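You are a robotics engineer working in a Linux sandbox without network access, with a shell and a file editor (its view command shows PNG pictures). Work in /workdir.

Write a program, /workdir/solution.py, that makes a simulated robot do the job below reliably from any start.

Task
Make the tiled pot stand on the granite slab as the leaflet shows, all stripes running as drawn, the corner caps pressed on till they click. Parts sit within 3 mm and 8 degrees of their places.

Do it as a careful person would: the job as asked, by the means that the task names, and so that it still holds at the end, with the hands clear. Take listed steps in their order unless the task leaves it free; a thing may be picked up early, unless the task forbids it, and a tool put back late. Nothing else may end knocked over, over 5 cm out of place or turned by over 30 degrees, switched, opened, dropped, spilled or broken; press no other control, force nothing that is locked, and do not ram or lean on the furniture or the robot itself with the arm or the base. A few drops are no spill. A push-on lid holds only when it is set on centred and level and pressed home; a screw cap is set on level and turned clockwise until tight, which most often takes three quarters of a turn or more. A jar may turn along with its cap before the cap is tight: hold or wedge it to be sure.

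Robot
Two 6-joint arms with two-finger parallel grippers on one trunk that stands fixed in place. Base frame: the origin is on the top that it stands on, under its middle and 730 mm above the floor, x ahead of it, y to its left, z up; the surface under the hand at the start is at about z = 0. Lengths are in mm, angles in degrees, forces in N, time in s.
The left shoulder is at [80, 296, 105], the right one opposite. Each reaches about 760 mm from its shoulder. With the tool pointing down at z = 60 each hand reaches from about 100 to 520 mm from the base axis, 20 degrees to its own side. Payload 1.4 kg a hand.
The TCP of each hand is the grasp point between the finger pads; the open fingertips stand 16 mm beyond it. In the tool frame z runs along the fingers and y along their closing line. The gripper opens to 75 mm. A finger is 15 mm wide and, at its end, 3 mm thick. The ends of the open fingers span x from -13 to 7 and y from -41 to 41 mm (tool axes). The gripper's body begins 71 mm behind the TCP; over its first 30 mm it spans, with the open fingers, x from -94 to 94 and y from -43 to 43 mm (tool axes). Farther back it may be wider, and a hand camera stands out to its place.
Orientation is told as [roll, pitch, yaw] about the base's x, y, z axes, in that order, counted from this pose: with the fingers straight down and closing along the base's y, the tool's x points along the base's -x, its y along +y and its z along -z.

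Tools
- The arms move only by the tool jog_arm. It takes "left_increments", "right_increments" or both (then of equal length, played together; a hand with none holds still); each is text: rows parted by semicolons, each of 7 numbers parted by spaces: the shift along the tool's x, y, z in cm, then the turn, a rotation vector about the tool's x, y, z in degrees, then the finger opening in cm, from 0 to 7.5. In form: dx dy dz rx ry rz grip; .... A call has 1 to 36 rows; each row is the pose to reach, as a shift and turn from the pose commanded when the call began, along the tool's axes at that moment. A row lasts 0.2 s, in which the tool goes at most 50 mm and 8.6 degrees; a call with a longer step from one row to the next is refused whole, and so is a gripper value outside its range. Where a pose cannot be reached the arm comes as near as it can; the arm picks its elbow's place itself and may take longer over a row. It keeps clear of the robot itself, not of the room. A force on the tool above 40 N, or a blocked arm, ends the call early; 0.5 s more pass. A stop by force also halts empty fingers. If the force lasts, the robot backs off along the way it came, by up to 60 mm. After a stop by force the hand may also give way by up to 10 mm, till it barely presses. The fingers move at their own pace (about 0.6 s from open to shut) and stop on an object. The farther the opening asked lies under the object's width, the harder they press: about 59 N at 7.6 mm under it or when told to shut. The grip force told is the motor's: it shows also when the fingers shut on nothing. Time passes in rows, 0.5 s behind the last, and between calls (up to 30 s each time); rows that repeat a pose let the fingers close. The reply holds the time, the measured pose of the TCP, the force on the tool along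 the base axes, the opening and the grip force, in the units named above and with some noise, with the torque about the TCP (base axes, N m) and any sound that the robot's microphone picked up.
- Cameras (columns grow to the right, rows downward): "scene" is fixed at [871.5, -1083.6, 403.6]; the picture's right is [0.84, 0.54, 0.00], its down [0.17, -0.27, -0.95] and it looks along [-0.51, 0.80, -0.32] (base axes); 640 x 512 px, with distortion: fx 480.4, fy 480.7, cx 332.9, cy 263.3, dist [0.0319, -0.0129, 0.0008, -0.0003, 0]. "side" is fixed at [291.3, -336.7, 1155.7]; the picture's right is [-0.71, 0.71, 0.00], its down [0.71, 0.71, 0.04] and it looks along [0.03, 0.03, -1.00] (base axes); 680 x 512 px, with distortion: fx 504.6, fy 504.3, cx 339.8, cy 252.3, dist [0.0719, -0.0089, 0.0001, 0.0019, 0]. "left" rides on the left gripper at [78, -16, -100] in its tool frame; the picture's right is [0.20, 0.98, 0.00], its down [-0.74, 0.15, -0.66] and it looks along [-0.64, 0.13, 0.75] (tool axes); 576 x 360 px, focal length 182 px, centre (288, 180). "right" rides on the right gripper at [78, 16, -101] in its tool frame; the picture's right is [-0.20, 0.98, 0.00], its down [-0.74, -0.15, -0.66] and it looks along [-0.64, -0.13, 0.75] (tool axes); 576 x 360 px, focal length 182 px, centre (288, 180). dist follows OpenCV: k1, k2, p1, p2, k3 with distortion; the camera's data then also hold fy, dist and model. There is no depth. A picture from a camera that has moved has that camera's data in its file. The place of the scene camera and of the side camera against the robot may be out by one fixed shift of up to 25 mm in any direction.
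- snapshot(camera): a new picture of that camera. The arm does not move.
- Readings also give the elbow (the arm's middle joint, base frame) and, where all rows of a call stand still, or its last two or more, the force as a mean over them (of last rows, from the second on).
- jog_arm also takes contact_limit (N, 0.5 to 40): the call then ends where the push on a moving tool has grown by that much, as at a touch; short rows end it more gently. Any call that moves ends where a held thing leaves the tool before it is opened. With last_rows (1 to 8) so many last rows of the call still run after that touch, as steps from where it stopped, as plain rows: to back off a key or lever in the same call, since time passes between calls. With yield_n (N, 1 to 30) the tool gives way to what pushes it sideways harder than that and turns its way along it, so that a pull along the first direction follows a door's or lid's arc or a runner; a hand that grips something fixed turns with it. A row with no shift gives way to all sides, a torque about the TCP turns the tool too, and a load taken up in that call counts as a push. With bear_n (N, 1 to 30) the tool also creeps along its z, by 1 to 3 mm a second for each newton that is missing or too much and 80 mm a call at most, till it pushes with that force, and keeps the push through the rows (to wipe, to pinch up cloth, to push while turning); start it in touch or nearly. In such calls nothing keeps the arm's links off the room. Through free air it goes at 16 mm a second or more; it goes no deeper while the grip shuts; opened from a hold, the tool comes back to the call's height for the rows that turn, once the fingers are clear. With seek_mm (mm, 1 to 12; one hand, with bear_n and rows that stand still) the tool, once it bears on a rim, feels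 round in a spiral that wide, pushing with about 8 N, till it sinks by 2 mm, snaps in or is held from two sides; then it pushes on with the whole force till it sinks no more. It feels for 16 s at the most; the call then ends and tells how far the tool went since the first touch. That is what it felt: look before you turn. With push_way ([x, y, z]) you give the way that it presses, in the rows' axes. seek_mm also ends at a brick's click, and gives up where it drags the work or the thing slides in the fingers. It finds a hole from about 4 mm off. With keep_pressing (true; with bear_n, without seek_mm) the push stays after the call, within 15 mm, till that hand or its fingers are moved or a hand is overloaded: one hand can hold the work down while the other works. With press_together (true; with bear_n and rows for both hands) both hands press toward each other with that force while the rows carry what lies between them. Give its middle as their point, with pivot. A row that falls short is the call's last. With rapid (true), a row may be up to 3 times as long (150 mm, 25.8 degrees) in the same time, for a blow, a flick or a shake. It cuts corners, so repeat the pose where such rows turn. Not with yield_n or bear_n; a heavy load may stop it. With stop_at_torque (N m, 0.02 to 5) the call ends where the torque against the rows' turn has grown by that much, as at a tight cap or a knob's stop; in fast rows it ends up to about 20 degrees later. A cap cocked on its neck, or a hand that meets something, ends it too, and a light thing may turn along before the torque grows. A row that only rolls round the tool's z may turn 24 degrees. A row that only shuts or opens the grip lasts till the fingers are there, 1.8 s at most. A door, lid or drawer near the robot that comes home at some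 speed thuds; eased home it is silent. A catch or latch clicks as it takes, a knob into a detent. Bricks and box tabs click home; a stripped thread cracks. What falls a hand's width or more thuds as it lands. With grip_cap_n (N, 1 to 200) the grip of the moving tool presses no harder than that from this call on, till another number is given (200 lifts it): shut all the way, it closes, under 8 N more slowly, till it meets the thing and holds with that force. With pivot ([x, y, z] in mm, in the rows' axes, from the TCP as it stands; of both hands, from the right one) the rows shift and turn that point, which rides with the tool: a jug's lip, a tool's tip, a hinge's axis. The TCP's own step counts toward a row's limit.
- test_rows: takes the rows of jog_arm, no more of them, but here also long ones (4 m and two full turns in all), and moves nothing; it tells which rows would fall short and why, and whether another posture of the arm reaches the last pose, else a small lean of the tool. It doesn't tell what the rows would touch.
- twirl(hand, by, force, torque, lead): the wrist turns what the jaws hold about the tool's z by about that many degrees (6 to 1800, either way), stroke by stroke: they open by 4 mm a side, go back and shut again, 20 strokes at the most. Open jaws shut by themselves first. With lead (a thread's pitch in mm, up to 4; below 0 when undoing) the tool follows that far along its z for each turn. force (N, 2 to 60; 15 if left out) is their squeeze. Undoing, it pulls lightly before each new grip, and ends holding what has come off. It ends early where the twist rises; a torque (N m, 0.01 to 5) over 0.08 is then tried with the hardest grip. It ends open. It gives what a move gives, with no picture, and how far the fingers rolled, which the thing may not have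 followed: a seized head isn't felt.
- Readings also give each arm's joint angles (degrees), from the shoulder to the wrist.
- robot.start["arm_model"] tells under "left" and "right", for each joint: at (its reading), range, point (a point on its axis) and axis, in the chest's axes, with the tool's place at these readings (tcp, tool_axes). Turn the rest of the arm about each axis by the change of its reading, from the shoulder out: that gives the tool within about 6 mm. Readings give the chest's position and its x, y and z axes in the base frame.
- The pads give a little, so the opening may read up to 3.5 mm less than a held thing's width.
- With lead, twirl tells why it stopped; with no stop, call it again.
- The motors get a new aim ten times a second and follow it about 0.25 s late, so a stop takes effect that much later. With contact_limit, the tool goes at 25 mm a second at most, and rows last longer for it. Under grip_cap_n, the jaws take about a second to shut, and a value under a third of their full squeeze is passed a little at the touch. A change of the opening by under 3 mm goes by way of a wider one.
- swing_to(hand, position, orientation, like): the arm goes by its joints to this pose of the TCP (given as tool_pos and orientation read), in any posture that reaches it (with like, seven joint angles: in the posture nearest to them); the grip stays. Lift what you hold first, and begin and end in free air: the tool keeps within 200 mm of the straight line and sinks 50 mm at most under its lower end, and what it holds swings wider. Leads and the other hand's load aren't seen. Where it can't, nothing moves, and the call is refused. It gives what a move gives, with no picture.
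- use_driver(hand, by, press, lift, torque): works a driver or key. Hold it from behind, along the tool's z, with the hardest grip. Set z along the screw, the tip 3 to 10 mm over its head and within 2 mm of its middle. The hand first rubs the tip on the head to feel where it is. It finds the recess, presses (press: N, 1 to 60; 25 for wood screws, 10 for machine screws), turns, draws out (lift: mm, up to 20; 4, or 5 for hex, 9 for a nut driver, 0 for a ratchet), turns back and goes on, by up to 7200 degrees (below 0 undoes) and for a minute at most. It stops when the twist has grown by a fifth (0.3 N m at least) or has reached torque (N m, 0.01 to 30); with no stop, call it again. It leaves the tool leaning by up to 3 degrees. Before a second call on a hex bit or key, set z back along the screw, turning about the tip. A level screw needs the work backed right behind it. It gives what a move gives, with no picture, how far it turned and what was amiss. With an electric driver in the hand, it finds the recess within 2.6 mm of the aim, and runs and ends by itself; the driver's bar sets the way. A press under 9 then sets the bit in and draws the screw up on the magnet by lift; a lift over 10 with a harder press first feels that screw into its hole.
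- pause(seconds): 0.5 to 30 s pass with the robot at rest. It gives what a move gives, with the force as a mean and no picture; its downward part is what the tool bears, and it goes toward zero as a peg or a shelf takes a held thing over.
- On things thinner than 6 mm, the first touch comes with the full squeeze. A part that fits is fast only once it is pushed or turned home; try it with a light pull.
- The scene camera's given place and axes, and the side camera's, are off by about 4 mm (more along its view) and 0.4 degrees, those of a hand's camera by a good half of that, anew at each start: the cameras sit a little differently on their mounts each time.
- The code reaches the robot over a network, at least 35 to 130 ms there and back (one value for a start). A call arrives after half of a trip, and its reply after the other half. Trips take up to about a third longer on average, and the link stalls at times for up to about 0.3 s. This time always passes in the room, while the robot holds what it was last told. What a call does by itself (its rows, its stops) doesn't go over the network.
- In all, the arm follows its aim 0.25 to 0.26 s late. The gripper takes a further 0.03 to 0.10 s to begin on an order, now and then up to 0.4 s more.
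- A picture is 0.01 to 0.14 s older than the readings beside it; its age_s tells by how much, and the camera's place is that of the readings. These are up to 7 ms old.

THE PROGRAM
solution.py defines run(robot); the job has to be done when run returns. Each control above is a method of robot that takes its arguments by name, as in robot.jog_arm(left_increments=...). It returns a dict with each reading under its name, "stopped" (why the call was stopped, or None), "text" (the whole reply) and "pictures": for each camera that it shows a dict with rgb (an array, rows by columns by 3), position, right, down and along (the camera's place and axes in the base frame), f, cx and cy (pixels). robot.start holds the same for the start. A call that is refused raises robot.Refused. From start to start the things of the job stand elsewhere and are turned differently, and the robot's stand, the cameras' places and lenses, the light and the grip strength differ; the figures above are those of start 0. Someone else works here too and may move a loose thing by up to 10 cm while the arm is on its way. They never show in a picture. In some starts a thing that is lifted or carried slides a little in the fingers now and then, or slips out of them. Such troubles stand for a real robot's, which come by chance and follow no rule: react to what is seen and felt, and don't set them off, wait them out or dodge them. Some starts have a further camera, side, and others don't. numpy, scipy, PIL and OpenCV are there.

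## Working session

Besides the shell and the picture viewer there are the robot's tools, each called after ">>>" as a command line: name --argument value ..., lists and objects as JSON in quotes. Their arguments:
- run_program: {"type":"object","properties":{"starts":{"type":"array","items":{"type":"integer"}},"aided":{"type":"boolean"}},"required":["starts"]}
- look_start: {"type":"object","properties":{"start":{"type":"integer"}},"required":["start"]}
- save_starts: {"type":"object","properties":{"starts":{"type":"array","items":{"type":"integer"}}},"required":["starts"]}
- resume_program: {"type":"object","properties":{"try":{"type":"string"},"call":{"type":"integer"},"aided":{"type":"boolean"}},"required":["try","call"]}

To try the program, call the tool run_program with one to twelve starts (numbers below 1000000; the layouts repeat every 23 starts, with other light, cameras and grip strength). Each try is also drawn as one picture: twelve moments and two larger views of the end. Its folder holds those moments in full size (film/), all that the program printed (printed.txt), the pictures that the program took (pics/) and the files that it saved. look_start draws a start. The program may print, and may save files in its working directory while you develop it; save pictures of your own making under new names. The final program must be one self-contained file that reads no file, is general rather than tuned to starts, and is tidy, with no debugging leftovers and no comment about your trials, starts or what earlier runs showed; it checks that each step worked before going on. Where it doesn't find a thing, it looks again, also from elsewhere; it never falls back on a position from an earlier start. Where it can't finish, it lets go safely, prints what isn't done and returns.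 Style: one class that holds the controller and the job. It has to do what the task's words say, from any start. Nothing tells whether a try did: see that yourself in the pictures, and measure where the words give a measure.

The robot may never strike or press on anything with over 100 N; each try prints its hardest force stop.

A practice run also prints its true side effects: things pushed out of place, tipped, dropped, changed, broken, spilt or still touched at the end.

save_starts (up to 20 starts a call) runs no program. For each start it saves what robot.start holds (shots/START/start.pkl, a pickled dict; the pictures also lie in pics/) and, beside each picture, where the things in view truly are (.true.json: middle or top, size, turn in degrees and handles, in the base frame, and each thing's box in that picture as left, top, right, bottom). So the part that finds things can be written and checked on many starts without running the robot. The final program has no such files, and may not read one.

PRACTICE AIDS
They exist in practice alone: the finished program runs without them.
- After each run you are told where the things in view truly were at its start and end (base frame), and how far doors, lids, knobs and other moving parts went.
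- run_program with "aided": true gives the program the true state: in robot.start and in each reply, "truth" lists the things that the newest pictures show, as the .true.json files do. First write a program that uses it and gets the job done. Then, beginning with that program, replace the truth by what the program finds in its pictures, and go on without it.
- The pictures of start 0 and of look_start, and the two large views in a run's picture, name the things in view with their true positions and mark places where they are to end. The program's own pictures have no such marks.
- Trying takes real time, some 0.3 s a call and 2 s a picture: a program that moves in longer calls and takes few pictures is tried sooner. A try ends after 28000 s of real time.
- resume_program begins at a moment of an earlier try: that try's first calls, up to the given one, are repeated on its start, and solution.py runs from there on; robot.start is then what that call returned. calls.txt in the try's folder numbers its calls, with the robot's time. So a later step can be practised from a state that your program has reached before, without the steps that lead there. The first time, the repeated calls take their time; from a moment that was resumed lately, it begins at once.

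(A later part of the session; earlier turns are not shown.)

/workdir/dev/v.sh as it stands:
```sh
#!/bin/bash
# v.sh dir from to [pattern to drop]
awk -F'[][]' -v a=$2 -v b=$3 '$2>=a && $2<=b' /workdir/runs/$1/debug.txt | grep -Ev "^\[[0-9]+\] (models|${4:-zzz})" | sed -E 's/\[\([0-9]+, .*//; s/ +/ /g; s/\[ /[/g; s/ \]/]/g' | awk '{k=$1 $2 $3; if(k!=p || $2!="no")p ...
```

```bash
cd /workdir/dev; cat src/g_work.py
```

```text
    # ------------------------------------------------------------------------ measuring
    def sight_part(self, view, part, slack):
        """Measures a known part anew in a close view; tells whether it still lies about there."""
        if part.rough:
            return self.sight_inlaid(view, part, slack)
        kind, raised = part.kind, self.is_raised(part)
        rocking = (3, 3, 3) if raised else (2, 0.4, 0.4)
        spread = (slack, slack, *rocking, 0.01 if kind == "cap" else slack)
        guess = part.pose if raised else levelled(part.pose, 0)
        found = fit_part(view, kind, guess, spread, (slack + 2, 4, 2.5, 1.5))
        debug("part", part.kind, to_vector(inverse(part.pose) @ found.pose), "z", float(found.pose[2, 3]), float(found.share), float(found.likeness))  #dbg
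        if raised and kind == "cap" and found.pose[2, 3] < SLAB_TOP:     # too small to tell by size
            found.pose = levelled(along_ray(view, found.pose, SLAB_TOP))
        double = raised and self.is_placed(view, found)
        glazed = kind in TILES and slack < 4           # glare may wash its stripes out
        least = 0.7 if found.share < 0.8 else 0.15 if glazed else 0.5
        if not found.outlined or found.likeness < least or double:
            found = None if raised else self.find_near(view, part)
        if found is None:
            self.drop(part)
            self.doubt(part.pose)
            self.note_parts(view, 300, kind if raised else None)
            return False
        moved = length((found.pose - part.pose)[:2, 3])
        found.pose = max(found.pose @ symmetries(kind), key=lambda pose: pose[:3, 0] @ guess[:3, 0])
        part.pose, part.sharpness, part.upright = found.pose, found.sharpness, found.upright
        return moved < 25

    def find_near(self, view, part):
        """The part as a view shows it on the table some way from its known place, or None."""
        span = 100 + int(1.2 * HALF[part.kind][0])
        found = self.glimpses(view, part.kind, levelled(part.pose, 0), span,
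                              [known for known in self.parts if known is not part])
        debug("near", [(one.pose[:2, 3], one.upright, float(one.share)) for one in found])  #dbg
        return min(found, key=lambda one: length((one.pose - part.pose)[:2, 3]), default=None)

    def sight_held(self, view):
        """How the part lies in the tool's frame; it may have slid or swung between the pads."""
        held = view.arm.held
        if held.rough:
            return held.pose
        tight = (2.5, 0.5, 0.7, 0.3, 0.4, 0.5) if held.kind == "strip" else (2.5, 1, 1, 0.4, 1, 0.8)
        firm, free = (fit_part(view, held.kind, view.tool @ held.pose, spread, reaches,
                               pivot=inverse(held.pose) @ shift(z=TIP - 3))
                      for spread, reaches in ((tight, (5, 3, 2, 1.5)),
                                              ((6, 1, 3, 0.6, 7, 0.8), (10, 7, 4, 2.5, 1.5))))
        debug("held", to_vector(inverse(view.tool) @ firm.pose @ inverse(held.pose)), float(firm.share), to_vector(inverse(view.tool) @ free.pose @ inverse(held.pose)), float(free.share), float(firm.likeness))  #dbg
        poor, gain = {"cap": (0.45, 0.35), "strip": (0.6, 0.25)}.get(held.kind, (1, 0.12))
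        if firm.share < poor and free.share > firm.share + gain:
            held.pose = inverse(view.tool) @ free.pose
            return held.pose
        return inverse(view.tool) @ firm.pose

    def sight_slab(self, view, guess, slack):
        """Gives a view the slab's pose as it has it, wherever it may have been moved, if it can."""
        fit = refit_slab(view, guess, self.placed, slack)
        debug("slab", to_vector(inverse(guess) @ view.camera @ fit.pose), fit.count, float(fit.share), getattr(fit, "groups", 0))  #dbg
        if not fit.sound:
            other = find_slab(view, self.placed, heading(guess) + np.arange(-36, 37, 6), 60)
            debug("slab sought", other and (to_vector(inverse(guess) @ view.camera @ other.pose), other.count, other.share, other.groups))  #dbg
            if other is not None and other.count >= fit.count and (
                    other.sound or length((view.camera @ other.pose - guess)[:2, 3]) < 25):
                fit = other
            elif fit.share < 0.7 or fit.count < 50:
                return False
        view.slab = view.camera @ fit.pose
        self.slab = levelled(view.slab, 0)
        return True

    def sight_inlaid(self, view, part, slack):
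        """Measures a part on the slab anew by the slab itself; tells whether that is in view."""
        place = inverse(self.slab) @ part.pose
        if not self.sight_slab(view, self.slab, slack):
            return False
        part.pose = view.slab @ place
        return True

    def overlook_slab(self, arm, tries=5, part=None):
        """Yields views that show the slab from above, and this part on it, each from elsewhere."""
        points = carry(self.slab, np.array([(x, y, SLAB_TOP) for x in (-100, 0, 100)
                                            for y in (-100, 0, 100)]))
        sharp = sharpness(arm, self.lookouts, points)
        worth = (sharp > 0).mean(axis=1) ** 2 * np.minimum(sharp, 0.8).mean(axis=1)
        if part is not None:
            points = carry(part.pose, outline(part.kind) + (0, 0, THICKNESS))
            worth *= 0.1 + (sharpness(arm, self.lookouts, points).min(axis=1) > 0.4)
        for _ in range(tries):
            view = self.visit(arm, worth)
            if view is None:
                return
            worth *= np.minimum(length((self.lookouts - view.q) / UNLIKE) / 1.5, 1)
            if self.sight_slab(view, self.slab, 6):
                yield view

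    def overlook_rims(self):
        """Yields views that face what may lean on each of the slab's rims."""
        for side in range(0, 360, 90):
            slope = self.slab @ spin(2, side) @ shift(SLAB_HALF, z=SLAB_TOP) @ spin(1, 50)
            points, worths = carry(slope, np.outer((-100, 0, 100), (0, 1, 0))), []
            for arm in self.arms:
                eyes = (inverse(slope) @ tool_pose(arm, self.lookouts) @ arm.mount)[:, :3, 3]
                sharp = np.minimum(sharpness(arm, self.lookouts, points).min(axis=1), 0.7)
                worths.append(sharp * (eyes[:, 2] / length(eyes) - 0.4))
            index = int(np.argmax(np.max(worths, axis=1)))
            view = self.visit(self.take_over(self.arms[index]), worths[index])
            if view is not None and self.sight_slab(view, self.slab, 6):
                yield view

    # ------------------------------------------------------------------------ fetching
    def approach(self, arm, part, hold, sight):
        """Brings the tool above its hold on a part and looks; tells whether the part is there."""
        there = self.travel(arm, hovering(arm, part.pose @ hold)) and sight(self.look(arm), part, 6)
        if not there:
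            self.failed_picks.append((arm, part.pose @ hold))
        return there

    def pick(self, arm, part, grasp):
        """Takes a loose part up, once the fingers are seen to stand right beside it."""
        self.take_over(arm)
        size, q = width(part.kind), joints_for(arm, part.pose @ grasp)
        self.rise(arm, CARRY_HEIGHT - 6, 8)
        arm.grip = next((size + extra for extra in (20, 13)
                         if self.elbow_room(arm, q, size + extra, part) > 5), size + 7)
        if not self.approach(arm, part, grasp, self.sight_part) or part.upright:
            return
        if self.elbow_room(arm, joints_for(arm, part.pose @ grasp), size + 7, part) < -1.5:
            debug("no room")  #dbg
            return
        trim = np.zeros(3)
        for leeway in (1, 1.2, 1.5, 2):
            if not self.descend(arm, shift(*trim) @ part.pose @ grasp, 16):
                break
            view = self.look(arm)
            if not self.sight_part(view, part, 3) or part.upright:
                break
            miss = ((view.tool - part.pose @ grasp) @ (0, 0, TIP, 1))[:3]
            debug("pick miss", miss, arm.force)  #dbg
            stopped = self.is_raised(part) and arm.force[2] > 3.5 and 0 < miss[2] < 3.5
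            if length(miss[:2]) < 3 * leeway and (abs(miss[2] + 0.5) < 1.3 * leeway or stopped):
                return self.take(arm, part, grasp)
            trim = np.clip(trim - 0.4 * (miss + (0, 0, 0.5)), -3, 3)
        self.failed_picks.append((arm, part.pose @ grasp))

    def take(self, arm, part, grasp):
        """Shuts the fingers and lifts the part, if the opening shows that they have it."""
        size = width(part.kind)
        least, most = (THICKNESS, size + 2) if part.rough else (size, size)
        self.set_grip(arm, least - 8)
        debug("closed", arm.opening)  #dbg
        if not least - 3.5 < arm.opening < most + 1.5:
            self.failed_picks.append((arm, part.pose @ grasp))
            self.set_grip(arm, max(size, arm.opening) + 10)
            if part.rough:
                self.lose(part)
            return
        self.drop(part)
        self.footing.append(part.pose[:2, 3])
        self.fetches = 0
        off = to_vector(inverse(tool_pose(arm, arm.q)) @ part.pose @ grasp)
        off[1::2] = 0                                  # the pads centre and square the part
        tries = 2 if not self.is_raised(part) else 1 if part.kind in TILES else 0
        arm.held = Record(kind=part.kind, pose=from_vector(off) @ inverse(grasp), tries=tries,
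                          grasp=grasp, width=least, rough=part.rough)
        self.rise(arm)

    def press(self, arm, part, poke, push, move, sight):
        """Sets the shut fingertips on a part, bears down and slides them by move."""
        self.take_over(arm)
        self.rise(arm, CARRY_HEIGHT - 6, 8)
        arm.grip = 0.0
        before = part.pose
        if (not self.approach(arm, part, inverse(before) @ levelled(before) @ poke, sight)
                or length((part.pose - before)[:2, 3]) > 15):
            return False
        tool = levelled(part.pose) @ poke
        if self.descend(arm, tool, 14, push) and np.any(move):
            self.play(arm, self.line(arm, shift(z=-push) @ tool, move, 3 + length(move) / 25))
        debug("pressed", arm.force, (inverse(tool) @ tool_pose(arm, arm.q))[:3, 3], (tool_pose(arm, arm.q) - tool)[:3, 3], move)  #dbg
        self.rise(arm)
        return True

    def shove(self, arm, part, poke, move):
        """Moves a part over the table with the shut fingertips and looks where it has gone."""
        debug("shove", part.kind, arm.name, part.pose[:2, 3], move, float(180 - lean(poke)), (poke @ shift(z=TIP))[:3, 3])  #dbg
        tool = levelled(part.pose) @ poke
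        if self.press(arm, part, poke, 3, move, self.sight_part):
            self.failed_picks.append((arm, tool))
            if self.is_raised(part):
                return self.lose(part)
            part.pose = shift(*move * (1 - RUN_UP / length(move))) @ levelled(part.pose, 0)
            self.rise(arm, 80)
            self.sight_part(self.look(arm), part, 6)

    def prod(self, part, push, move=(0, 0, 0)):
        """Presses a part on the slab with whichever arm is best placed."""
        costs = [self.poke_costs(arm, part, move=move) + 3 * (arm is not self.active)
                 for arm in self.arms]
        which, index = np.unravel_index(np.argmin(costs), np.shape(costs))
        if np.isfinite(np.min(costs)):
            self.press(self.arms[which], part, pokes()[0][index], push, move, self.sight_inlaid)

    def fetch(self, kind):
        """One step toward holding a part of this kind; one that defies the fingers is moved."""
        pick, shove = self.choose_pick(kind), None
        self.fetches += 1
        if pick is None or self.fetches % 4 == 0:
            shove = self.choose_shove(self.loose(kind) if pick is None else [pick[1]])
        if shove is not None:
            self.fetches = 0
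            self.shove(*shove)
        elif pick is not None:
            self.pick(*pick)
        else:
            self.fetches = 0
            self.search(kind)

    # ------------------------------------------------------------------------ placing
    def release(self, arm, pose):
        """Lets go of a part that is to stand at this pose."""
        kind, arm.held = arm.held.kind, None
        tool = tool_pose(arm, arm.q)  #dbg
        self.set_grip(arm, width(kind) + 8, ease=True)
        debug("opened", arm.opening, (tool_pose(arm, arm.q) - tool)[:3, 3])  #dbg
        self.rise(arm)
        self.parts.append(loose_part(kind, pose))

    def sightings(self, arm, place):
        """Brings the held part over a place; yields (view, its pose, its goal) at each look."""
        slab = self.slab
        hover = shift(z=CARRY_HEIGHT - SLAB_TOP) @ slab @ place @ inverse(arm.held.pose)
        if not self.travel(arm, joints_for(arm, hover)):
            return
        for slack in (6,) + (2,) * 9:
            if arm.held is None:
                return
            view = self.look(arm)
            seen = view.tool @ self.sight_held(view)
            if not self.sight_slab(view, slab, slack):
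                next(self.overlook_slab(arm), None)
                return
            slab = view.slab
            debug("MISS", arm.held.kind, slack, to_vector(inverse(slab @ place) @ seen), arm.force)  #dbg
            if length((seen - slab @ place)[:2, 3]) > 20:
                return
            yield view, seen, slab @ place

    def is_hemmed_in(self, held, place):
        """Whether fingers that opened with the part at this place would meet its neighbours."""
        fingers = carry(place @ inverse(held.pose), finger_skin(width(held.kind) + 8))
        return any(box_distance(fingers, part.pose, half_size(part.kind)).min() < 1
                   for part in self.placed)

    def let_in(self, arm, place):
        """Lets a tile slip into its field from just above it, with the fingertips over the joints.

        Fingers that opened inside a joint would lever a strip off its pins.
        """
        half = HALF[arm.held.kind][0]
        tips = np.array([(x, y, TIP) for x in (TIP_BACK, TIP_FRONT) for y in (-half, half)])
        for count, (view, seen, goal) in enumerate(self.sightings(arm, place)):
            off = to_vector(inverse(goal) @ seen)
            skew = np.abs(off[:2]).max() + half * abs(np.radians(off[5]))
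            gap = carry(inverse(goal) @ view.tool, tips)[:, 2].min() - THICKNESS
            debug("let in", float(skew), float(gap))  #dbg
            if skew < 0.85 + 0.15 * count and 0.6 < gap < 4:
                return self.release(arm, self.slab @ place)
            grasp = inverse(seen) @ view.tool
            lift = THICKNESS + 2 - carry(grasp, tips)[:, 2].min()
            self.descend(arm, goal @ shift(z=lift) @ grasp, 9)

    def has_entered(self, view, kind, seen, goal, misses):
        """Whether the held part, seen at this pose, is down over its pins or between its ribs."""
        off = to_vector(inverse(goal) @ seen)
< truncated lines 275-278 >
...icks > self.count("cap") or height < 4.6 and aside < 2.8
        if kind == "strip":               # a fingertip may meet the rib before the strip is down
            perched = height + DOWEL * abs(np.radians(off[4])) < 6.3 and aside < 2.3
        else:
            perched = misses > 0 and height < 7 and aside < 1.5
        return perched or height < 4.6 and aside < 2.8

    def insert(self, arm, place):
        """Lines the held part up over its place, lowers it and lets go only once it has gone in."""
        kind = arm.held.kind
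        barrier = RIDGE if kind in TILES else PIN_TOP - SLAB_TOP
        stage, bias, misses, blocked = "carried", np.eye(4), 0, 0
        for view, seen, goal in self.sightings(arm, place):
            seen = view.tool @ bias @ inverse(view.tool) @ seen
            *aside, height = (inverse(goal) @ seen)[:3, 3]
            if stage == "pressed":
                if self.has_entered(view, kind, seen, goal, misses):
                    return self.release(arm, self.slab @ place)
                misses, blocked = misses + 1, blocked + (height > barrier + 5.5)
                if kind == "cap" and 4.6 <= height < 11:
                    true = along_ray(view, seen, goal[2, 3] + barrier)     # it rests on the stud
                    if length((true - seen)[:3, 3]) < 4:
                        bias = inverse(view.tool) @ true @ inverse(seen) @ view.tool @ bias
                        seen = true
            if blocked > 1:                            # a stray part may lie there
                self.lost = goal
            if blocked > 1 or misses > 3:
                return
            tool = goal @ inverse(seen) @ view.tool
            if stage == "pressed" and kind == "cap" and misses == 2 and 4.6 <= height < 11:
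                down = -inverse(tool)[:3, 2]
                self.play(arm, np.array([arm.q] * 3), bear_n=6, seek_mm=3, push_way=down.tolist())
            elif stage == "lined up" and length(aside) < 4:
                self.descend(arm, tool, barrier + 10, push=4)
                stage = "pressed"
            else:
                self.descend(arm, shift(z=barrier + 4) @ tool, 9)
                stage = "lined up"

    def touch_down(self, arm, spot):
        """Lowers the held part on a spot of the table that proves free; tells whether it has."""
        debug("spot", spot[:2, 3])  #dbg
        tool = spot @ arm.held.grasp
        if not self.travel(arm, joints_for(arm, shift(z=34) @ tool)) or arm.held is None:
            self.seen[length(self.ground - spot[:3, 3]) < 45] = 0
            return False
        self.note_parts(self.look(arm), 250)
        if self.table_room(arm.held.kind, spot[None])[0] < 5:
            return False
        self.descend(arm, tool, 16, push=5)
        return arm.held is not None

    def set_down(self, arm):
        """Puts the held part where it can be taken up with a better grasp."""
        spot = self.free_spot(arm, arm.held.kind, [arm.held.grasp])
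        if spot is None:
            raise RuntimeError(f"there is no room to set the {NAMES[arm.held.kind]} down")
        if self.touch_down(arm, spot):
            self.release(arm, levelled(tool_pose(arm, arm.q) @ arm.held.pose, 0))

    def right_cap(self, arm):
        """Sets down a cap that may have tumbled, and rolls it on till it stands upright."""
        def swing(start, end, height):
            holds = rolling_holds(np.linspace(start, end, 30), height + 6)
            self.follow(arm, np.vstack([arm.command, joints_for(arm, spot @ holds)]))
            self.descend(arm, spot @ rolling_holds(end, height), 6)

        grasp, size = arm.held.grasp, width("cap")
        arm.held.grasp = grasp = spin(2, np.degrees(np.arctan2(grasp[0, 1], grasp[1, 1]))) @ grasp
        spot = self.free_spot(arm, "cap", [grasp, *rolling_holds((-SWING, SWING), ROLL_LOW)])
        if spot is None:
            return self.set_down(arm)
        if not self.touch_down(arm, spot):
            return
        for tilt in (np.degrees(np.arcsin(grasp[0, 2])), SWING, SWING):
            self.set_grip(arm, size + 10, ease=True)
            swing(tilt, -SWING, ROLL_LOW)
            spot, tumbled = cap_from_above(self.look(arm), spot)
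            if not tumbled:
                break
            debug("TURN OVER", float(tilt))  #dbg
            self.descend(arm, spot @ rolling_holds(-SWING, ROLL_LOW), 6)
            self.set_grip(arm, size - 8)
            debug("regrip", arm.opening, arm.force)  #dbg
            if arm.held is not None:
                swing(-SWING, SWING, ROLL_HIGH)
            if arm.held is None:
                return
        self.release(arm, spot)

    def deliver(self, arm):
        """Takes the held part to the slab, or to the table if it is no good there as it is held."""
        costs, places = self.slot_costs(arm, arm.held.kind, inverse(arm.held.pose)[None])
        if not np.isfinite(costs[0]) or not arm.held.tries:
            doubtful = arm.held.kind == "cap" and arm.held.tries < 2
            return self.right_cap(arm) if doubtful else self.set_down(arm)
        slot, place = places[0]
        arm.held.tries -= 1
        slot.failures, slot.pressed = slot.failures + 1, False
        if slot.kind in TILES and self.is_hemmed_in(arm.held, place):
            self.let_in(arm, place)
        else:
            self.insert(arm, place)

    # ------------------------------------------------------------------------ checking
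    def judge(self, view, kind, place):
        """The part that a view shows near a place, and whether it is seated there.

        A strip that rests on its pins is told as a rough part.
        """
        goal = view.slab @ place
        others = [part for part in self.on_slab() if length((part.pose - goal)[:2, 3]) > 10]
        free, reaches = (2, 2, 2.5, 3, 3, 0.01 if kind == "cap" else 2), (6, 4, 2.5, 1.5)
        found = fit_part(view, kind, goal, free, reaches, others)
        if kind == "strip":
            pinned, perch = check_holes(view, goal)
            found.seated = pinned == 2
            if perch is not None:
                found.pose, found.rough = self.slab @ inverse(view.slab) @ perch, True
        elif kind == "cap":
            fit = fit_part(view, kind, goal, (2, 2, 0.7, 0.5, 0.5, 0.01), reaches, others)
            found.seated = (fit.share > 0.78 and fit.likeness > 0.6
                            and length((fit.pose - goal)[:2, 3]) < 2)
        else:
            fit = fit_part(view, kind, goal, free, reaches[1:], others)
            off = to_vector(inverse(goal) @ fit.pose)
            found.seated = (fit.share > 0.5 and fit.likeness > 0.6
                            and length(off[:2]) < 1.8 and off[2] < 2 and length(off[3:]) < 3)
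        debug("JUDGE", kind, to_vector(inverse(goal) @ found.pose), float(found.share), float(found.likeness), found.seated, "PERCH" * found.rough)  #dbg
        found.seen = found.seated or found.share > 0.5 and found.likeness > 0.6
        return found

    def at_slot(self, kind):
        """A (loose part, free slot, place) where such a part lies nearly right, or None."""
        for part, slot in itertools.product(self.loose(kind), self.slots):
            for place in slot.pose @ symmetries(kind) if slot.kind == kind else ():
                off = to_vector(inverse(self.slab @ place) @ part.pose)
                if length(off[:2]) < 7 and abs(off[5]) < 11 and part.nudges < 4:
                    return part, slot, place
        return None

    def views_of(self, part):
        """Yields views of a part on the slab, the nearest first."""
        if length((tool_pose(self.active, self.active.q) - part.pose)[:2, 3]) < 60:
            view = self.look(self.active)
            if self.sight_slab(view, self.slab, 3):
                yield view
        yield from self.overlook_slab(self.take_over(self.nearest_arm()), 3, part)

    def fill(self, slot, place):
        """Takes a slot as done."""
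        self.slots = [other for other in self.slots if other is not slot]
        self.placed.append(Record(kind=slot.kind, slot=slot, pose=place))
        seated = self.on_slab()[-1]
        self.parts = [part for part in self.parts
                      if part.kind != slot.kind or length((part.pose - seated.pose)[:2, 3]) > 9]

    def unperch(self, strip, slot, place):
        """Presses a strip that rests on its pins; the second time, it is to be taken up again."""
        debug("UNPERCH", slot.pressed, to_vector(inverse(self.slab @ place) @ strip.pose))  #dbg
        self.parts.append(strip)
        if slot.pressed:
            strip.nudges = 4
        else:
            slot.pressed = True
            self.prod(strip, 14)

    def seat(self, part, slot, place):
        """Checks a part at its place; presses a perched strip home, rubs a tile off a rib."""
        part.nudges += 1
        astray = None
        for view in self.views_of(part):
            found = self.judge(view, part.kind, place)
            clicked = part.kind == "cap" and self.clicks > self.count("cap")
            if found.seated or clicked and found.seen:
                self.drop(part)
                return self.fill(slot, place)
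            if found.rough:
                self.drop(part)
                return self.unperch(found, slot, place)
            if found.seen and part.kind in TILES:
                part.pose = self.slab @ inverse(view.slab) @ found.pose
                way = part.pose[:2, 2] * 20 + (self.slab @ place - part.pose)[:2, 3]
                return self.prod(part, 6, np.r_[(9 + 2 * part.nudges) * way / length(way), 0])
            astray = found if found.seen else astray
        if astray is None:
            self.lose(part)
        else:
            part.pose, part.nudges = part.pose if part.rough else astray.pose, 4

    def count(self, kind):
        """How many parts of a kind are in their places."""
        return sum(part.kind == kind for part in self.placed)

    def nearest_arm(self):
        return min(self.arms, key=lambda arm: length((arm.base - self.slab)[:2, 3]))

    def click_caps(self):
        """Presses the placed caps, the latest first, till there has been a click for each."""
        caps = [part for part in self.on_slab() if part.kind == "cap"]
        for push, cap in itertools.product((16, 30), caps[::-1]):
            if self.clicks < len(caps):
                self.prod(cap, push)

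    def recover(self, kind):
        """Looks for a part that has left the fingers."""
        def nearby():
            return sum(length((part.pose - place)[:2, 3]) < 150 for part in self.loose(kind))

        place, self.lost = levelled(self.lost, 0), None
        known, by_slab = nearby(), self.slab_gap(place[None, :3, 3])[0] < 100
        self.doubt(place)
        self.rise(self.active, 70)
        self.set_grip(self.active, OPEN)
        self.note_parts(self.look(self.active), 300, kind if by_slab else None)
        if by_slab and nearby() <= known:
            self.search_slab(kind)

    def inspect(self):
        """Looks the work over from several sides and reopens the places that are in doubt."""
        parts = [part for part in self.placed if part.kind != "cap" or self.clicks < 4]
        seated, perched = np.zeros(len(parts), bool), {}
        for count, view in enumerate(self.overlook_slab(self.take_over(self.nearest_arm()), 4)):
            verdicts = [self.judge(view, part.kind, part.pose) for part in parts]
            seated |= [found.seated for found in verdicts]
            perched.update((index, found) for index, found in enumerate(verdicts) if found.rough)
            if count and seated.all():
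                break
        for index, part in enumerate(parts):
            if seated[index] and index not in perched:
                continue
            debug("SUSPECT", part.kind, part.pose[:2, 3])  #dbg
            self.placed = [other for other in self.placed if other is not part]
            self.slots.append(part.slot)
            if index in perched:
                self.unperch(perched[index], part.slot, part.pose)
            else:
                self.parts.append(loose_part(part.kind, self.slab @ part.pose))

    # ------------------------------------------------------------------------ the whole job
    def step(self, kind):
        """Does the next thing toward filling a place of this kind."""
        keep(self, _DBG.n)  #dbg
        nearly = self.at_slot(kind)
        if self.active.held is not None:
            self.deliver(self.active)
        elif self.lost is not None:
            self.recover(kind)
        elif nearly is not None:
            caps = self.count("cap")
            self.seat(*nearly)
            if self.count("cap") > caps:
                self.click_caps()
        else:
            self.fetch(kind)

    def assemble(self, steps):
        """Fills the places in the leaflet's order; stops at a step that cannot be finished."""
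        for kind in steps:
            patience = 0
            while any(slot.kind == kind for slot in self.slots):
                left = len(self.slots)
                self.step(kind)
                patience = 0 if len(self.slots) < left else patience + 1
                if patience > PATIENCE:
                    raise RuntimeError(f"one {NAMES[kind]} could not be found or put in its place")
            self.click_caps()

    def work(self):
        """Does the whole job; whatever happens, it ends with empty hands and tells what is left."""
        try:
            self.survey()
            for steps in (STEPS[:2], STEPS):           # once the tiles are in, no strip comes out
                self.assemble(steps)
                for _ in range(3):
                    self.inspect()
                    if not any(slot.kind in steps for slot in self.slots):
                        break
                    self.assemble(steps)
        except Exception as error:
            print("Stopped:", error)
            debug(_tb.format_exc())  #dbg
        for kind in STEPS:
            missing = sum(slot.kind == kind for slot in self.slots)
            if missing:
                print(f"Not done: {missing} x {NAMES[kind]} not in place")
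        if self.clicks < self.count("cap"):
            print("Not done: a corner cap was not heard to click")
        self.withdraw()

    def withdraw(self):
        """Puts down what is held, at worst right where the hand is, and takes the hands away."""
        arm = self.active
        for _ in range(3):
            if arm.held is not None:
                with suppress(RuntimeError):
                    self.set_down(arm)
        if arm.held is not None:
            tool = tool_pose(arm, arm.q)
            down = self.line(arm, tool, (0, 0, -self.lowest(arm, arm.q)), 4)
            self.play(arm, down, contact_limit=12)
            if arm.held is not None:
                self.release(arm, tool_pose(arm, arm.q) @ arm.held.pose)
        if self.leaflet is not None:
            for arm in self.arms:
                self.park(arm)
```

```bash
cd /workdir/dev; ./v.sh 027_start218 0 2000 'UNPERCH|choose|JUDGE|SUSPECT|shove|closed|pick|search slab|MISS' | head -230 | tail -150; cat x_perch.py
```

```text
[167] slab [-0.58 1. 1.24 0.33 0.08 -0.13] 131 0.96 
[168] opened 25.10 [0.14 1.48 0.46]
[170] slab [1. 0.17 0.2 0.01 -0.11 0.29] 114 0.96 
[172] slab [-1.23 1.23 1.24 0.26 0.26 -0.34] 403 0.98 
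[174] slab [1.91 -1.29 0.1 -0.03 -0.05 0.5] 413 0.99 
[176] slab [-1.43 -0.06 -0.19 0.02 -0.15 -0.4] 342 1.00 
[177] descend [-0.18 0.06 -1.23 -3.34 -0.84 -0.06] [0.29 0.7 0.57 0.87 0.56 0.38] [-0.2 -0.1 4.1]
[177] pressed [-0.2 -0.1 4.1] [-0.88 6.09 3.7] [6.7 -2.18 -1.39] (0, 0, 0)
[180] slab [1. 0.39 0.31 -0.15 0.12 0.3] 221 0.95 
[181] descend [-0.45 -0.09 -0.29 -0.73 -0.84 -0.61] [0.29 0.7 0.57 0.87 0.56 0.38] [-0.8 -1.1 12.7]
[181] pressed [-0.8 -1.1 12.7] [-0.16 1.27 1.05] [1.19 -0.49 -1.05] (0, 0, 0)
[184] slab [-1.02 -0.59 -0.22 -0.01 -0.07 -0.19] 435 1.00 
[185] descend [-0.13 -0.13 -0.18 -0.76 0.14 -0.09] [0.29 0.7 0.57 0.87 0.56 0.38] [0.6 2.6 15.3]
[185] pressed [0.6 2.6 15.3] [0.76 -2.06 1.26] [1.38 -1.7 -1.26] (0, 0, 0)
[189] slab [-1.5 -0.19 -0.28 -0.2 0.18 -0.1] 254 0.98 
[191] descend [0.09 0.31 -0.71 -1.14 0.18 0.21] [0.29 0.7 0.57 0.87 0.56 0.38] [0.8 0.4 9.3]
[191] pressed [0.8 0.4 9.3] [0.24 -1.62 0.58] [1.44 -0.79 -0.58] (0, 0, 0)
[195] slab [3.8 1.34 0.44 0.01 -0.16 0.33] 324 0.98 
[196] descend [-0.23 -0.69 -3.18 -8.06 -0.98 -0.09] [0.29 0.7 0.57 0.87 0.56 0.38] [0.7 -0.3 3.2]
[196] pressed [0.7 -0.3 3.2] [-2.6 9.55 16.24] [13.82 -5.19 -11.99] (0, 0, 0)
[199] slab [-1.1 -0.67 0.44 -0.24 0.1 0.02] 213 0.94 
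[200] descend [-0.97 0.61 -1.51 -2.12 -1.67 -1.08] [0.29 0.7 0.57 0.87 0.56 0.38] [-2.5 -0.2 16.1]
[200] pressed [-2.5 -0.2 16.1] [-0.88 1.18 1.52] [0.92 -1.15 -1.52] (0, 0, 0)
[203] slab [-1.5 -0.54 -0.11 -0.01 -0.12 -0.17] 436 1.00 
[204] descend [0.27 0.64 -1.21 -1.73 0.84 0.23] [0.29 0.7 0.57 0.87 0.56 0.38] [-1.7 4.6 25.1]
[204] pressed [-1.7 4.6 25.1] [1.03 -1.17 1.63] [0.48 -1.48 -1.63] (0, 0, 0)
[208] slab [-0.55 0.03 -0.12 -0.21 0.07 -0.23] 239 0.98 
[210] descend [-0.2 1.29 -2.59 -2.8 -0.08 -0.3] [0.29 0.7 0.57 0.87 0.56 0.38] [0.2 2.1 13.7]
[210] pressed [0.2 2.1 13.7] [1.41 -0.56 1.8] [0.03 -1.52 -1.8] (0, 0, 0)
[213] slab [2.86 0.74 0.43 -0.02 -0.18 0.4] 328 0.99 
[214] descend [-0.14 -0.12 -1.37 -4.08 -0.82 -0.06] [0.29 0.7 0.57 0.87 0.56 0.38] [-0.1 -0.7 4.2]
[214] pressed [-0.1 -0.7 4.2] [-1.03 7.49 5.64] [8.64 -2.63 -2.73] (0, 0, 0)
[217] slab [-1.67 0.42 0.22 -0.02 0.25 -0.01] 227 0.94 
[218] descend [-0.42 0.19 -0.58 -0.93 -0.73 -0.63] [0.29 0.7 0.57 0.87 0.56 0.38] [0. -1.4 11.9]
[218] pressed [0. -1.4 11.9] [-0.31 0.79 0.79] [0.67 -0.52 -0.79] (0, 0, 0)
[221] slab [-1.03 -1.14 -0.37 0.03 -0.04 -0.27] 436 1.00 
[222] descend [-0.26 -0.26 0.01 -0.32 -0.02 -0.35] [0.29 0.7 0.57 0.87 0.56 0.38] [0.6 2.9 16.9]
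[222] pressed [0.6 2.9 16.9] [1. -1.29 1.14] [0.59 -1.52 -1.14] (0, 0, 0)
[226] slab [-0.75 0.03 -0.22 -0.16 0.18 -0.09] 244 0.97 
[228] descend [-0.07 0.57 -1.12 -1.78 0.08 0.02] [0.29 0.7 0.57 0.87 0.56 0.38] [-0.2 -0.8 9.4]
[228] pressed [-0.2 -0.8 9.4] [1.34 -2.4 0.52] [1.76 -2.11 -0.52] (0, 0, 0)
[232] slab [3.39 0.86 0.43 -0.03 -0.2 0.37] 328 0.98 
[233] descend [-0.34 -0.41 -3.72 -8.27 -1.25 -0.2] [0.29 0.7 0.57 0.87 0.56 0.38] [-0.4 -0.7 3.4]
[233] pressed [-0.4 -0.7 3.4] [-2.46 8.02 15.91] [12.35 -4.69 -12.21] (0, 0, 0)
[236] slab [-0.52 -0.37 0.26 -0.26 0.11 -0.02] 227 0.93 
[237] descend [-0.53 0.84 -1.79 -2.35 -1.25 -0.64] [0.29 0.7 0.57 0.87 0.56 0.38] [-2.8 -1.4 20.2]
[237] pressed [-2.8 -1.4 20.2] [0.48 0.75 1.73] [0.86 0.26 -1.73] (0, 0, 0)
[240] slab [-2.41 -0.53 -0.42 0.02 -0.01 -0.26] 435 1.00 
[241] descend [0.08 0.72 -1.29 -1.7 0.32 -0.07] [0.29 0.7 0.57 0.87 0.56 0.38] [-0.9 6.2 25.4]
[241] pressed [-0.9 6.2 25.4] [0.5 -0.66 2.03] [0.31 -0.77 -2.03] (0, 0, 0)
[245] slab [0.02 -0.04 -0.16 -0.19 0.12 -0.1] 237 0.98 
[247] descend [-0.15 1.28 -2.5 -2.88 -0.3 -0.05] [0.29 0.7 0.57 0.87 0.56 0.38] [-0.2 1.3 15.2]
[247] pressed [-0.2 1.3 15.2] [0.6 -1.36 1.62] [1.05 -1.04 -1.62] (0, 0, 0)
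[250] part strip [0.99 -0.46 1.76 -0.13 0.19 -0.25] z -0.53 0.99 0.99
[251] descend [-0.11 -0.1 -0.25 -0.46 0.03 -0.3] [0.29 0.7 0.57 0.87 0.56 0.38] [-0.2 0.3 0.5]
[252] part strip [-1.01 0.61 -0.07 -0.06 0.09 -0.33] z -0.60 0.99 1.00
[254] INJECT [-0.54 1.07 0. 0. 0. 1.22]
[256] held [0.8 0. -0.63 -0.02 -0.08 0.53] 0.84 [0.92 0.04 -0.54 0.03 -0.38 0.62] 0.85 0.95
[256] slab [1.59 1.01 0.17 0.27 0.12 0.53] 332 0.98 
[257] descend [0.08 -0.23 0.25 0.29 0.12 0.21] [0.23 0.65 0.43 0.61 0.58 0.22] [-0.2 0.3 1.1]
[258] held [0.7 0.28 -0.71 -0.07 0.02 0.76] 0.84 [0.65 0.2 -1.04 -0.13 0.37 0.68] 0.84 0.88
[258] slab [-1.15 -0.54 -0.18 -0.07 -0.04 -0.48] 301 1.00 
[259] descend [-0.05 0.5 0.4 0.47 -0.03 0.1] [0.27 0.52 0.56 0.77 0.64 0.34] [1.8 1.3 6.]
[260] held [0.85 0.07 -0.17 -0.05 0.69 0.8] 0.84 [0.24 -0.1 -1.33 0.02 2.94 0.4] 0.98 0.89
[260] slab [0.73 -0.96 -0.13 -0.14 -0.04 -0.04] 295 1.00 
[261] opened 25.80 [-1.44 0.33 0.74]
[263] slab [-0.9 1.45 1.08 0.33 0.15 0.07] 334 0.93 
[263] hole 50.00 [-1. 2. 0.] [0.03 0.14] (0.06033290922641754, 0.9113619923591614)
[263] hole -50.00 [-1. -0.5 0.] [0.7 0.14] (0.06842511147260666, 0.5909742712974548)
[265] slab [1.07 -0.89 0.61 0.12 -0.29 -0.13] 380 0.93 
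[266] descend [-0.19 0.32 -0.72 -1.05 -0.37 -0.24] [0.27 0.52 0.56 0.77 0.64 0.34] [-1. -1.4 13.]
[266] pressed [-1. -1.4 13.] [0.16 0.66 1.15] [0.66 -0.18 -1.15] (0, 0, 0)
[268] slab [-0.04 0.29 0.7 0.12 -0.23 0.16] 358 0.95 
[268] hole 50.00 [6. 3. 0.] [-0.9 -0.27] (0.07891327142715454, 0.8831839561462402)
[268] hole -50.00 [-0.5 0.5 0.] [-0.16 -0.27] (0.08822335302829742, 0.9009063243865967)
[270] slab [0.87 0.76 0.32 0.27 0.12 0.28] 353 0.95 
[271] descend [-0.04 -0.27 0.32 0.2 -0.04 0.16] [0.27 0.52 0.56 0.77 0.64 0.34] [-0.3 0.4 0.3]
[272] slab [-1.04 -1.03 0.2 0.11 -0.11 -0.35] 305 0.89 
[274] spot [240. 330.]
[277] descend [-0.2 0.37 -0.6 -0.74 -0.2 -0.38] [0.25 0.37 0.74 0.88 0.62 0.42] [0.3 -0.8 7.9]
[278] opened 25.80 [-0.19 0.29 0.31]
[281] part strip [-0.49 0.02 -0.95 -0.32 0.23 0.16] z -0.95 0.98 1.00
[282] descend [-0.22 0.19 -0.1 -0. -0.08 -0.16] [0.25 0.37 0.74 0.88 0.62 0.42] [0. 0. -0.1]
[283] part strip [-0.66 -0.44 0.25 -0.12 0.16 -0.3] z -0.70 0.99 1.00
[285] INJECT [-0.42 -1.46 0. 0. 0. -1.67]
[287] held [0.52 0.1 -0.05 0.02 0.03 0.58] 0.85 [0.57 0.08 -0.15 0.07 0. 0.61] 0.91 0.99
[287] slab [-1.66 1.25 0.47 0.41 0.3 0.1] 348 0.97 
[288] descend [0.07 0.01 0.2 0.06 0.13 0.14] [0.14 0.48 0.68 0.88 0.57 0.33] [0.7 -0.3 -0.3]
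[289] held [0.51 0.04 -0.25 -0.01 0.13 0.53] 0.96 [0.77 -0.13 -1.08 0.02 0.65 0.43] 0.96 0.95
[289] slab [0.79 -1.27 -0.4 -0.29 -0.22 -0.05] 345 0.99 
[290] descend [-0.08 0.11 0.06 0.26 -0.1 -0.82] [0.18 0.48 0.79 0.91 0.65 0.41] [0.3 -0.9 3.1]
[291] held [0.99 0.81 -0.88 -0.03 0.09 0.3] 0.69 [2.58 -0.03 -5.96 -0.09 3.56 -0.82] 0.78 0.87
[291] slab [0.73 -0.19 -0.18 -0.05 -0.06 -0.05] 333 0.99 
[292] opened 26.20 [-2.94 -1.27 0.69]
[294] slab [0.4 1.67 0.62 0.22 0.2 0.24] 388 0.97 
[294] hole 50.00 [0. 0. 0.] [0.21 0.13] (0.06756220012903214, 1.0722912549972534)
[294] hole -50.00 [0.5 0.5 0.] [0.95 0.13] (0.08201132714748383, 0.790580689907074)
[296] part strip [0.34 1.23 0.97 0.08 0.27 -0.02] z -0.88 0.99 1.00
[297] descend [0.16 0.05 0.16 -0.01 0.08 0.01] [0.18 0.48 0.79 0.91 0.65 0.41] [0.1 0.5 1.3]
[298] part strip [-0.19 -0.43 -0.08 -0.36 0.11 -0.12] z -0.96 1.00 0.99
[299] descend [-0.12 0.16 -0.07 0.13 -0.11 -0.08] [0.26 0.51 0.88 0.91 0.69 0.41] [-0.4 -0.1 0.6]
[300] part strip [0.12 0.16 -0.09 -0.05 0.08 -0.04] z -1.05 1.00 0.99
[302] INJECT [0.66 -1.5 0. 0. 0. -1.72]
[304] held [0.39 0.05 -0.33 0.02 -0.08 0.38] 0.95 [0.46 0.02 -0.53 0.04 -0.12 0.37] 0.96 0.97
[304] slab [0.72 -1.02 0.52 -0.04 0.23 -0.15] 347 0.93 
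[305] descend [-0.07 -0. 0.03 -0.18 -0.03 0.05] [0.2 0.59 0.84 0.98 0.63 0.37] [0.1 0. 0.9]
[306] held [0.35 0.12 -0.22 0.03 0.15 0.31] 0.96 [0.64 -0. -0.82 0.08 0.42 0.23] 0.96 0.98
[306] slab [-1.38 -0.37 -0.52 0.18 -0.12 -0.18] 335 0.92 
[307] descend [-0.04 0.52 0.56 0.85 -0.14 -0.09] [0.16 0.59 0.86 0.88 0.61 0.4] [1. -0.6 9.6]
[308] held [0.12 0.2 -0.09 0.03 0.38 0.35] 1.00 [0.53 0.04 -0.93 0.1 0.87 0.2] 1.00 0.99
[308] slab [0.21 0.03 -0.63 0.01 -0. -0.04] 330 0.93 
[309] opened 26.20 [-0.22 0.12 0.84]
[311] slab [-0.03 -0.31 0.73 -0.05 0.13 0.02] 339 0.84 
[311] slab sought (array([-0.04, -0.31, 0.73, -0.05, 0.13, 0.02]), np.int64(339), np.float64(0.8411910669975186), 
[311] hole 50.00 None [0.45 0.11] (0.1000581756234169, 0.8252524733543396)
[311] hole -50.00 None [1.3 0.11] (0.08879650384187698, 0.8987745642662048)
[313] slab [-0.95 1.79 1.16 0.38 0.24 0.07] 459 0.91 
[313] hole 50.00 [2. 8. 0.] [0.27 0.94] (0.09008166939020157, 0.7647995948791504)
[313] hole -50.00 None [0.81 0.94] (0.09563690423965454, 0.7736729979515076)
[315] slab [2.85 -0.51 0.77 0.23 -0.09 0.39] 483 0.85 
[315] slab sought (array([2.85, -0.52, 0.77, 0.26, -0.11, 0.38]), np.int64(483), np.float64(0.8533568904593639), 
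[315] hole 50.00 [1. -8.5 0.] [-0.14 0.08] (0.1080946996808052, 0.8051872849464417)
[315] hole -50.00 [0.5 -7.5 0.] [0.21 0.08] (0.10520056635141373, 0.8658402562141418)
[317] slab [-2.49 -1.06 0.81 -0.04 0.23 -0.46] 389 0.85 
[317] slab sought (array([-2.49, -1.07, 0.8 , -0.05, 0.27, -0.47]), np.int64(389), np.float64(0.8512035010940919), 
[317] hole 50.00 None [0.29 0.27] (0.10999999940395355, 0.641810953617096)
[317] hole -50.00 None [0.67 0.27] (0.10999999940395355, 0.7271448969841003)
[319] part strip [5.64 -0.69 6.98 -0.45 -1.74 1.2] z 24.72 0.67 0.00
[321] part strip [-1.23 -0.18 1.89 0.19 -0.25 -0.2] z -0.05 1.00 1.00
[322] descend [-0.03 -0.09 0.01 0.07 -0.34 0.02] [0.16 0.59 0.86 0.88 0.61 0.4] [0.2 -0.3 1.1]
[323] part strip [0.29 -0.1 -0.5 0.05 0.18 -0.15] z -0.55 0.96 1.00
[325] INJECT [0.3 -1.68 0. 0. 0. -1.92]
[328] held [0.26 0.02 -0.62 -0.04 0.01 0.27] 0.95 [0.27 -0.04 -0.85 -0.12 0.02 0.26] 0.95 0.98
[328] slab [2.3 0.22 0.46 -0.21 -0.16 0.39] 371 0.92 
[330] descend [0.16 0. -0.17 -0.08 0.12 0.04] [0.14 0.54 0.86 0.92 0.43 0.41] [-0.1 0.3 1.1]
[331] held [0.27 -0. -0.82 -0.05 0.1 0.25] 0.90 [0.06 0.81 -1. 0.12 0.86 -0.81] 0.78 0.70
[331] slab [-1.84 -0.55 -0.15 0.05 0.04 -0.21] 332 0.90 
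[333] descend [-0.02 0.23 0.41 0.52 -0.39 -0.23] [0.23 0.54 0.77 0.87 0.49 0.43] [1. -0.3 5.5]
[334] held [1.26 -0.32 -2.69 0. -0.38 -0.11] 0.79 [1.53 -0.55 -3.75 0.01 -0.65 -0.01] 0.80 0.83
[334] slab [-0.05 -0.01 -0.47 0.06 0.03 -0.02] 317 0.90 
[335] opened 25.90 [0.02 0.51 0.78]
[338] slab [0.83 0.18 1.27 -0.35 -0.15 0.1] 383 0.91 
[338] hole 50.00 [4.5 -2. 0.] [-0.73 -0.1] (0.07566868513822556, 0.6000513434410095)
[338] hole -50.00 [-0.5 0.5 0.] [-0.05 -0.1] (0.06934848427772522, 0.9502970576286316)
[341] slab [0.06 0.59 0.3 -0.27 0.15 0.17] 330 0.81 
[343] descend [-0.02 0.85 -1.79 -1.83 0. -0.26] [0.23 0.54 0.77 0.87 0.49 0.43] [0.3 0.2 7.4]
[343] pressed [0.3 0.2 7.4] [0.31 -0.55 1.31] [0.54 -0.33 -1.31] (0, 0, 0)
[346] slab [-0.17 -0.3 0.31 -0.27 0. -0.15] 294 0.80 
[346] hole 50.00 [-1. -6. 0.] [-0.05 0.49] (0.07701641321182251, 1.0664222240447998)
[346] hole -50.00 [-1.5 0. 0.] [0.69 0.49] (0.047900959849357605, 1.2310835123062134)
def main(job):
    rng = np.random.default_rng(int(abs(job.arms[0].q.sum()) * 1000))
    insert, entered, done = job.insert, job.has_entered, []
    def biased(arm, place):
        if arm.held.kind == 'strip' and not any(length((place - p)[:2, 3]) < 20 for p in done):
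            done.append(place); s, e = rng.choice((-1, 1), 2); m = rng.uniform(2.0, 3.5); both = rng.random() < 0.25
            bias = shift(rng.uniform(-2, 2), s * m) if both else shift(rng.uniform(-.7, .7), s * m / 2) @ spin(2, e * np.degrees(m / 100))
            if rng.random() < 0.35: return insert(arm, place)
            debug('INJECT', to_vector(bias))
            job.has_entered = lambda *a: True
            insert(arm, place @ bias); job.has_entered = entered
        else: insert(arm, place)
    job.insert = biased
    job.work()
```

```bash
cd /workdir/dev; cat src/f_plan.py
```

```text
    # ------------------------------------------------------------------------ planning
    def elbow_room(self, arm, q, grip, ignore=None):
        """How far fingers and gripper stay from the slab and the loose parts."""
        tools = tool_pose(arm, q)
        centres, radii = arm_balls(arm, q)
        points = np.concatenate([carry(tools, finger_skin(grip)), centres], axis=-2)
        radii = np.r_[np.zeros(points.shape[-2] - len(radii)), radii + 3]
        gaps = [box_distance(points, part.pose, half_size(part.kind))
                for part in self.parts if part is not ignore]
        if ignore is None or not self.is_raised(ignore):
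            gaps.append(self.slab_gap(points))
        else:                                          # the part lies on the slab
            bare = box_distance(points, self.slab, np.array([SLAB_HALF, SLAB_HALF, SLAB_TOP / 2]))
            gaps += [bare + 2, points[..., 2] + 2]
            gaps += [box_distance(points, part.pose, half_size(part.kind)) + 2
                     for part in self.on_slab()
                     if not overlap(part, ignore) or part.kind != ignore.kind]
        return (np.min(gaps + [points[..., 2] + 20], axis=0) - radii).min(axis=-1)

    def strain(self, arm, tools):
        """Postures for tool poses, and how awkward each is to reach and to lift from."""
        q = joints_for(arm, tools)
        lifted = joints_for(arm, shift(z=34) @ tools)
        room = np.minimum(joint_room(q), joint_room(lifted))
        stretch = length(tools[..., :2, 3] - arm.base[:2, 3]) / 450
        return q, np.where(room > 2, 8 / np.maximum(room, 2) + stretch ** 2, np.inf)

    def grudge(self, arm, tools):
        """A cost on tool poses near those at which the arm has failed; infinite after three."""
        count = sum(length(to_vector(inverse(tool) @ tools) / (25, 25, 25, 9, 9, 25)) < 1
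                    for tried, tool in self.failed_picks if tried is arm)
        return np.where(count < 3, 25 * count, np.inf)

    def pick_costs(self, arm, part):
        """What each of the part's grasps costs where it lies; infinite where it is barred."""
        poses, costs = grasps(part.kind)
        q, strain = self.strain(arm, part.pose @ poses)
        costs = costs + strain + (np.inf if part.upright else 0)
        able = np.isfinite(costs)
        if able.any():
            grip = width(part.kind) + 7
            room = self.clearance(arm, q[able], grip, other_q=PARKED)
            near = self.elbow_room(arm, q[able], grip, part)
            costs[able] += np.where((room > 2) & (near > 1),
                                    20 / np.maximum(room, 2) + 6 / np.maximum(near, 1), np.inf)
        return costs

    def slot_costs(self, arm, kind, poses):
        """For each grasp the cost of its best free slot, with that slot and the part's turn."""
        slots = [slot for slot in self.slots if slot.kind == kind]
        turns = symmetries(kind)
        places = np.array([slot.pose @ turns for slot in slots]).reshape(-1, 4, 4)
        q, costs = self.strain(arm, self.slab @ places[:, None] @ poses)
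        costs += 1.5 * np.repeat([slot.failures for slot in slots], len(turns))[:, None]
        tilt = -np.degrees(np.arcsin(poses[:, 2, 0]))
        costs[:, (tilt > 35) | (tilt < -29) | (np.abs(poses[:, 0, 3]) > 45)] = np.inf
        if kind == "grey":
            costs += 2 * np.abs(poses[:, 1, 1])      # the fingers have more room along the stripes
        able = np.isfinite(costs)
        if able.any():
            room = self.clearance(arm, q[able], width(kind), other_q=PARKED)
            costs[able] += np.where(room > 8, 40 / np.maximum(room, 8), np.inf)
        best = costs.argmin(axis=0)
        return costs.min(axis=0), [(slots[index // len(turns)], places[index]) for index in best]

    def free_spot(self, arm, kind, holds):
        """The best free place on the table at which the arm can have these holds on a part."""
        middle = self.ground[(self.seen > 0.3) & (self.ground[:, 0] > 100)
                             & (self.inland(self.ground) > 15)]
        yaws = np.arange(0, 360, 30)
        spots = np.reshape([flat(x, y, yaw) for x, y, _ in middle for yaw in yaws], (-1, 4, 4))
        q, costs = self.strain(arm, spots[:, None] @ np.array(holds))
        costs = costs.mean(axis=1)
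        spots, q, costs = (one[np.isfinite(costs)] for one in (spots, q, costs))
        gap = self.table_room(kind, spots)
        spots, q, costs = (one[gap > 12] for one in (spots, q, costs + 60 / np.maximum(gap, 12)))
        onward = 30 + length(spots[:, :3, 3] - self.slab[:3, 3]) / 30
        poses, own = grasps(kind)
        for taker in self.arms:
            ending = own + self.slot_costs(taker, kind, poses)[0]
            chosen = np.argsort(ending)[:54 if kind == "cap" else 12]
            for index in chosen[np.isfinite(ending[chosen])]:
                strain = self.strain(taker, spots @ poses[index])[1]
                onward = np.minimum(onward, ending[index] + strain)
        for index in np.argsort(costs + onward)[:200]:
            if (self.clearance(arm, q[index], width(kind), other_q=PARKED).min() > 5
                    and self.elbow_room(arm, q[index], width(kind) + 14).min() > 3):
                return spots[index]
        return None

    def table_room(self, kind, spots, ignore=None):
        """How far a part at these spots would lie from everything else."""
        points = carry(spots, outline(kind) + (0, 0, THICKNESS / 2))
        gaps = [box_distance(points, part.pose, half_size(part.kind))
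                for part in self.parts if part is not ignore]
        gaps += [length(points[..., :2] - foot) - 120 for foot in FEET]
        gaps += [self.slab_gap(points) - 5, leaflet_distance(points, self.leaflet) - 30]
        return np.minimum(np.min(gaps, axis=(0, -1)), 40)

    def has_route(self, arm, tool):
        """Whether the arm can get above this tool pose once the other is out of its way."""
        return self.route(arm, hovering(arm, tool), other_q=PARKED) is not None

    def choose_pick(self, kind):
        """The best (arm, part, grasp): straight to a slot if it can be, else by the table."""
        poses, options = grasps(kind)[0], []
        for arm in self.arms:
            ending = self.slot_costs(arm, kind, poses)[0]
            for part in self.loose(kind):
                costs = self.pick_costs(arm, part) + (arm is not self.active)
                costs += np.where(np.isfinite(ending), ending, 50)
                costs += self.grudge(arm, part.pose @ poses)
                costs -= 100 * self.is_raised(part)    # one that lies on the slab is in the way
                options += [(costs[index], arm, part, poses[index], np.isfinite(ending[index]))
                            for index in np.argsort(costs)[:8] if np.isfinite(costs[index])]
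        for cost, arm, part, grasp, direct in sorted(options, key=lambda option: option[0])[:16]:
            direct &= not part.rough
            if ((direct or self.free_spot(arm, kind, [grasp]) is not None)
                    and self.has_route(arm, part.pose @ grasp)):
                debug("choose", kind, arm.name, part.pose[:2, 3], "tilt", float(180 - lean(grasp)), float(cost))  #dbg
                return arm, part, grasp
        return None

    def poke_costs(self, arm, part, offset=np.eye(4), move=(0, 0, 0)):
        """What each way costs of setting the shut fingertips at a part and sliding them."""
        poses, costs = pokes()
        start, leeway = levelled(part.pose) @ offset @ poses, 8 if self.is_raised(part) else 3
        for tools in (start, shift(*move) @ start):
            q, strain = self.strain(arm, tools)
            costs = costs + strain / 2 + np.nan_to_num(np.maximum(48 - q[:, 2], 0)) / 2.5
            able = np.isfinite(costs)
            if not able.any():
                return costs
            room = self.clearance(arm, q[able], 0, other_q=PARKED)
            room = np.minimum(room, self.elbow_room(arm, q[able], 0, part) + leeway)
            costs[able] += np.where(room > 1, 10 / np.maximum(room, 1), np.inf)
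        return costs + self.grudge(arm, start)

    def awkwardness(self, part, spots):
        """How ill a part would lie at these spots: far off, beside the robot or crowded."""
        places = spots[..., :3, 3]
        far = np.maximum(self.reach_to(places) - EASY_REACH, 0)
        back = np.maximum(200 - places[..., 0], 0) + 4 * np.maximum(-self.inland(places), 0)
        crowded = 40 - self.table_room(part.kind, spots, part)
        return far * (1 + far / 120) / 5 + back / 8 + crowded / 4

    def shoves(self, part):
        """Yields (cost, offset, move) for the pushes and drags that leave a part lying better."""
        if part.upright:                               # a drag across its top tips it over
            for move in np.outer((28, -28), part.pose[:3, 1]):
                cost = self.awkwardness(part, (shift(*move) @ part.pose)[None])[0]
                yield cost - 100, shift(z=width(part.kind) - THICKNESS), move
            return
        lying, shares = levelled(part.pose, 0), np.linspace(0, 1, 15)[:, None]
        for way, offset, run_up, farthest, cost in strokes(part.kind):
            if run_up and self.is_raised(part):
                continue
            way = lying[:3, :3] @ way
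            moves = shares * way * farthest
            spots = np.array([shift(*move) @ lying for move in moves])
            room = self.table_room(part.kind, spots, part)
            costs = self.awkwardness(part, spots) + length(moves) / 30
            costs[np.minimum.accumulate(room) < min(room[0], 2) - 2] += 20
            best = 3 + np.argmin(costs[3:])
            if costs[best] < costs[0] + 3:
                yield cost + costs[best] - costs[0], offset, moves[best] + run_up * way

    def choose_shove(self, parts):
        """The best (arm, part, poke, move) to bring a part to where it can be grasped, or None."""
        options, poses = [], pokes()[0]
        for part in parts:
            for cost, offset, move in self.shoves(part):
                skin = carry(offset @ poses, finger_skin(0))
                gap = box_distance(skin, np.eye(4), half_size(part.kind)).min(axis=1)
                for arm in self.arms:
                    costs = (self.poke_costs(arm, part, offset, move) / 2 + cost
                             + np.maximum(4 - gap, 0))
                    options += [(costs[index], arm, part, offset @ poses[index], move)
                                for index in np.argsort(costs)[:2] if np.isfinite(costs[index])]
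        for _, arm, part, poke, move in sorted(options, key=lambda option: option[0])[:60]:
            tool = levelled(part.pose) @ poke
            room = self.clearance(arm, joints_for(arm, slid(tool, move)), 0, other_q=PARKED)
            if room.min() > 0 and self.has_route(arm, tool):
                return arm, part, poke, move
        return None
```

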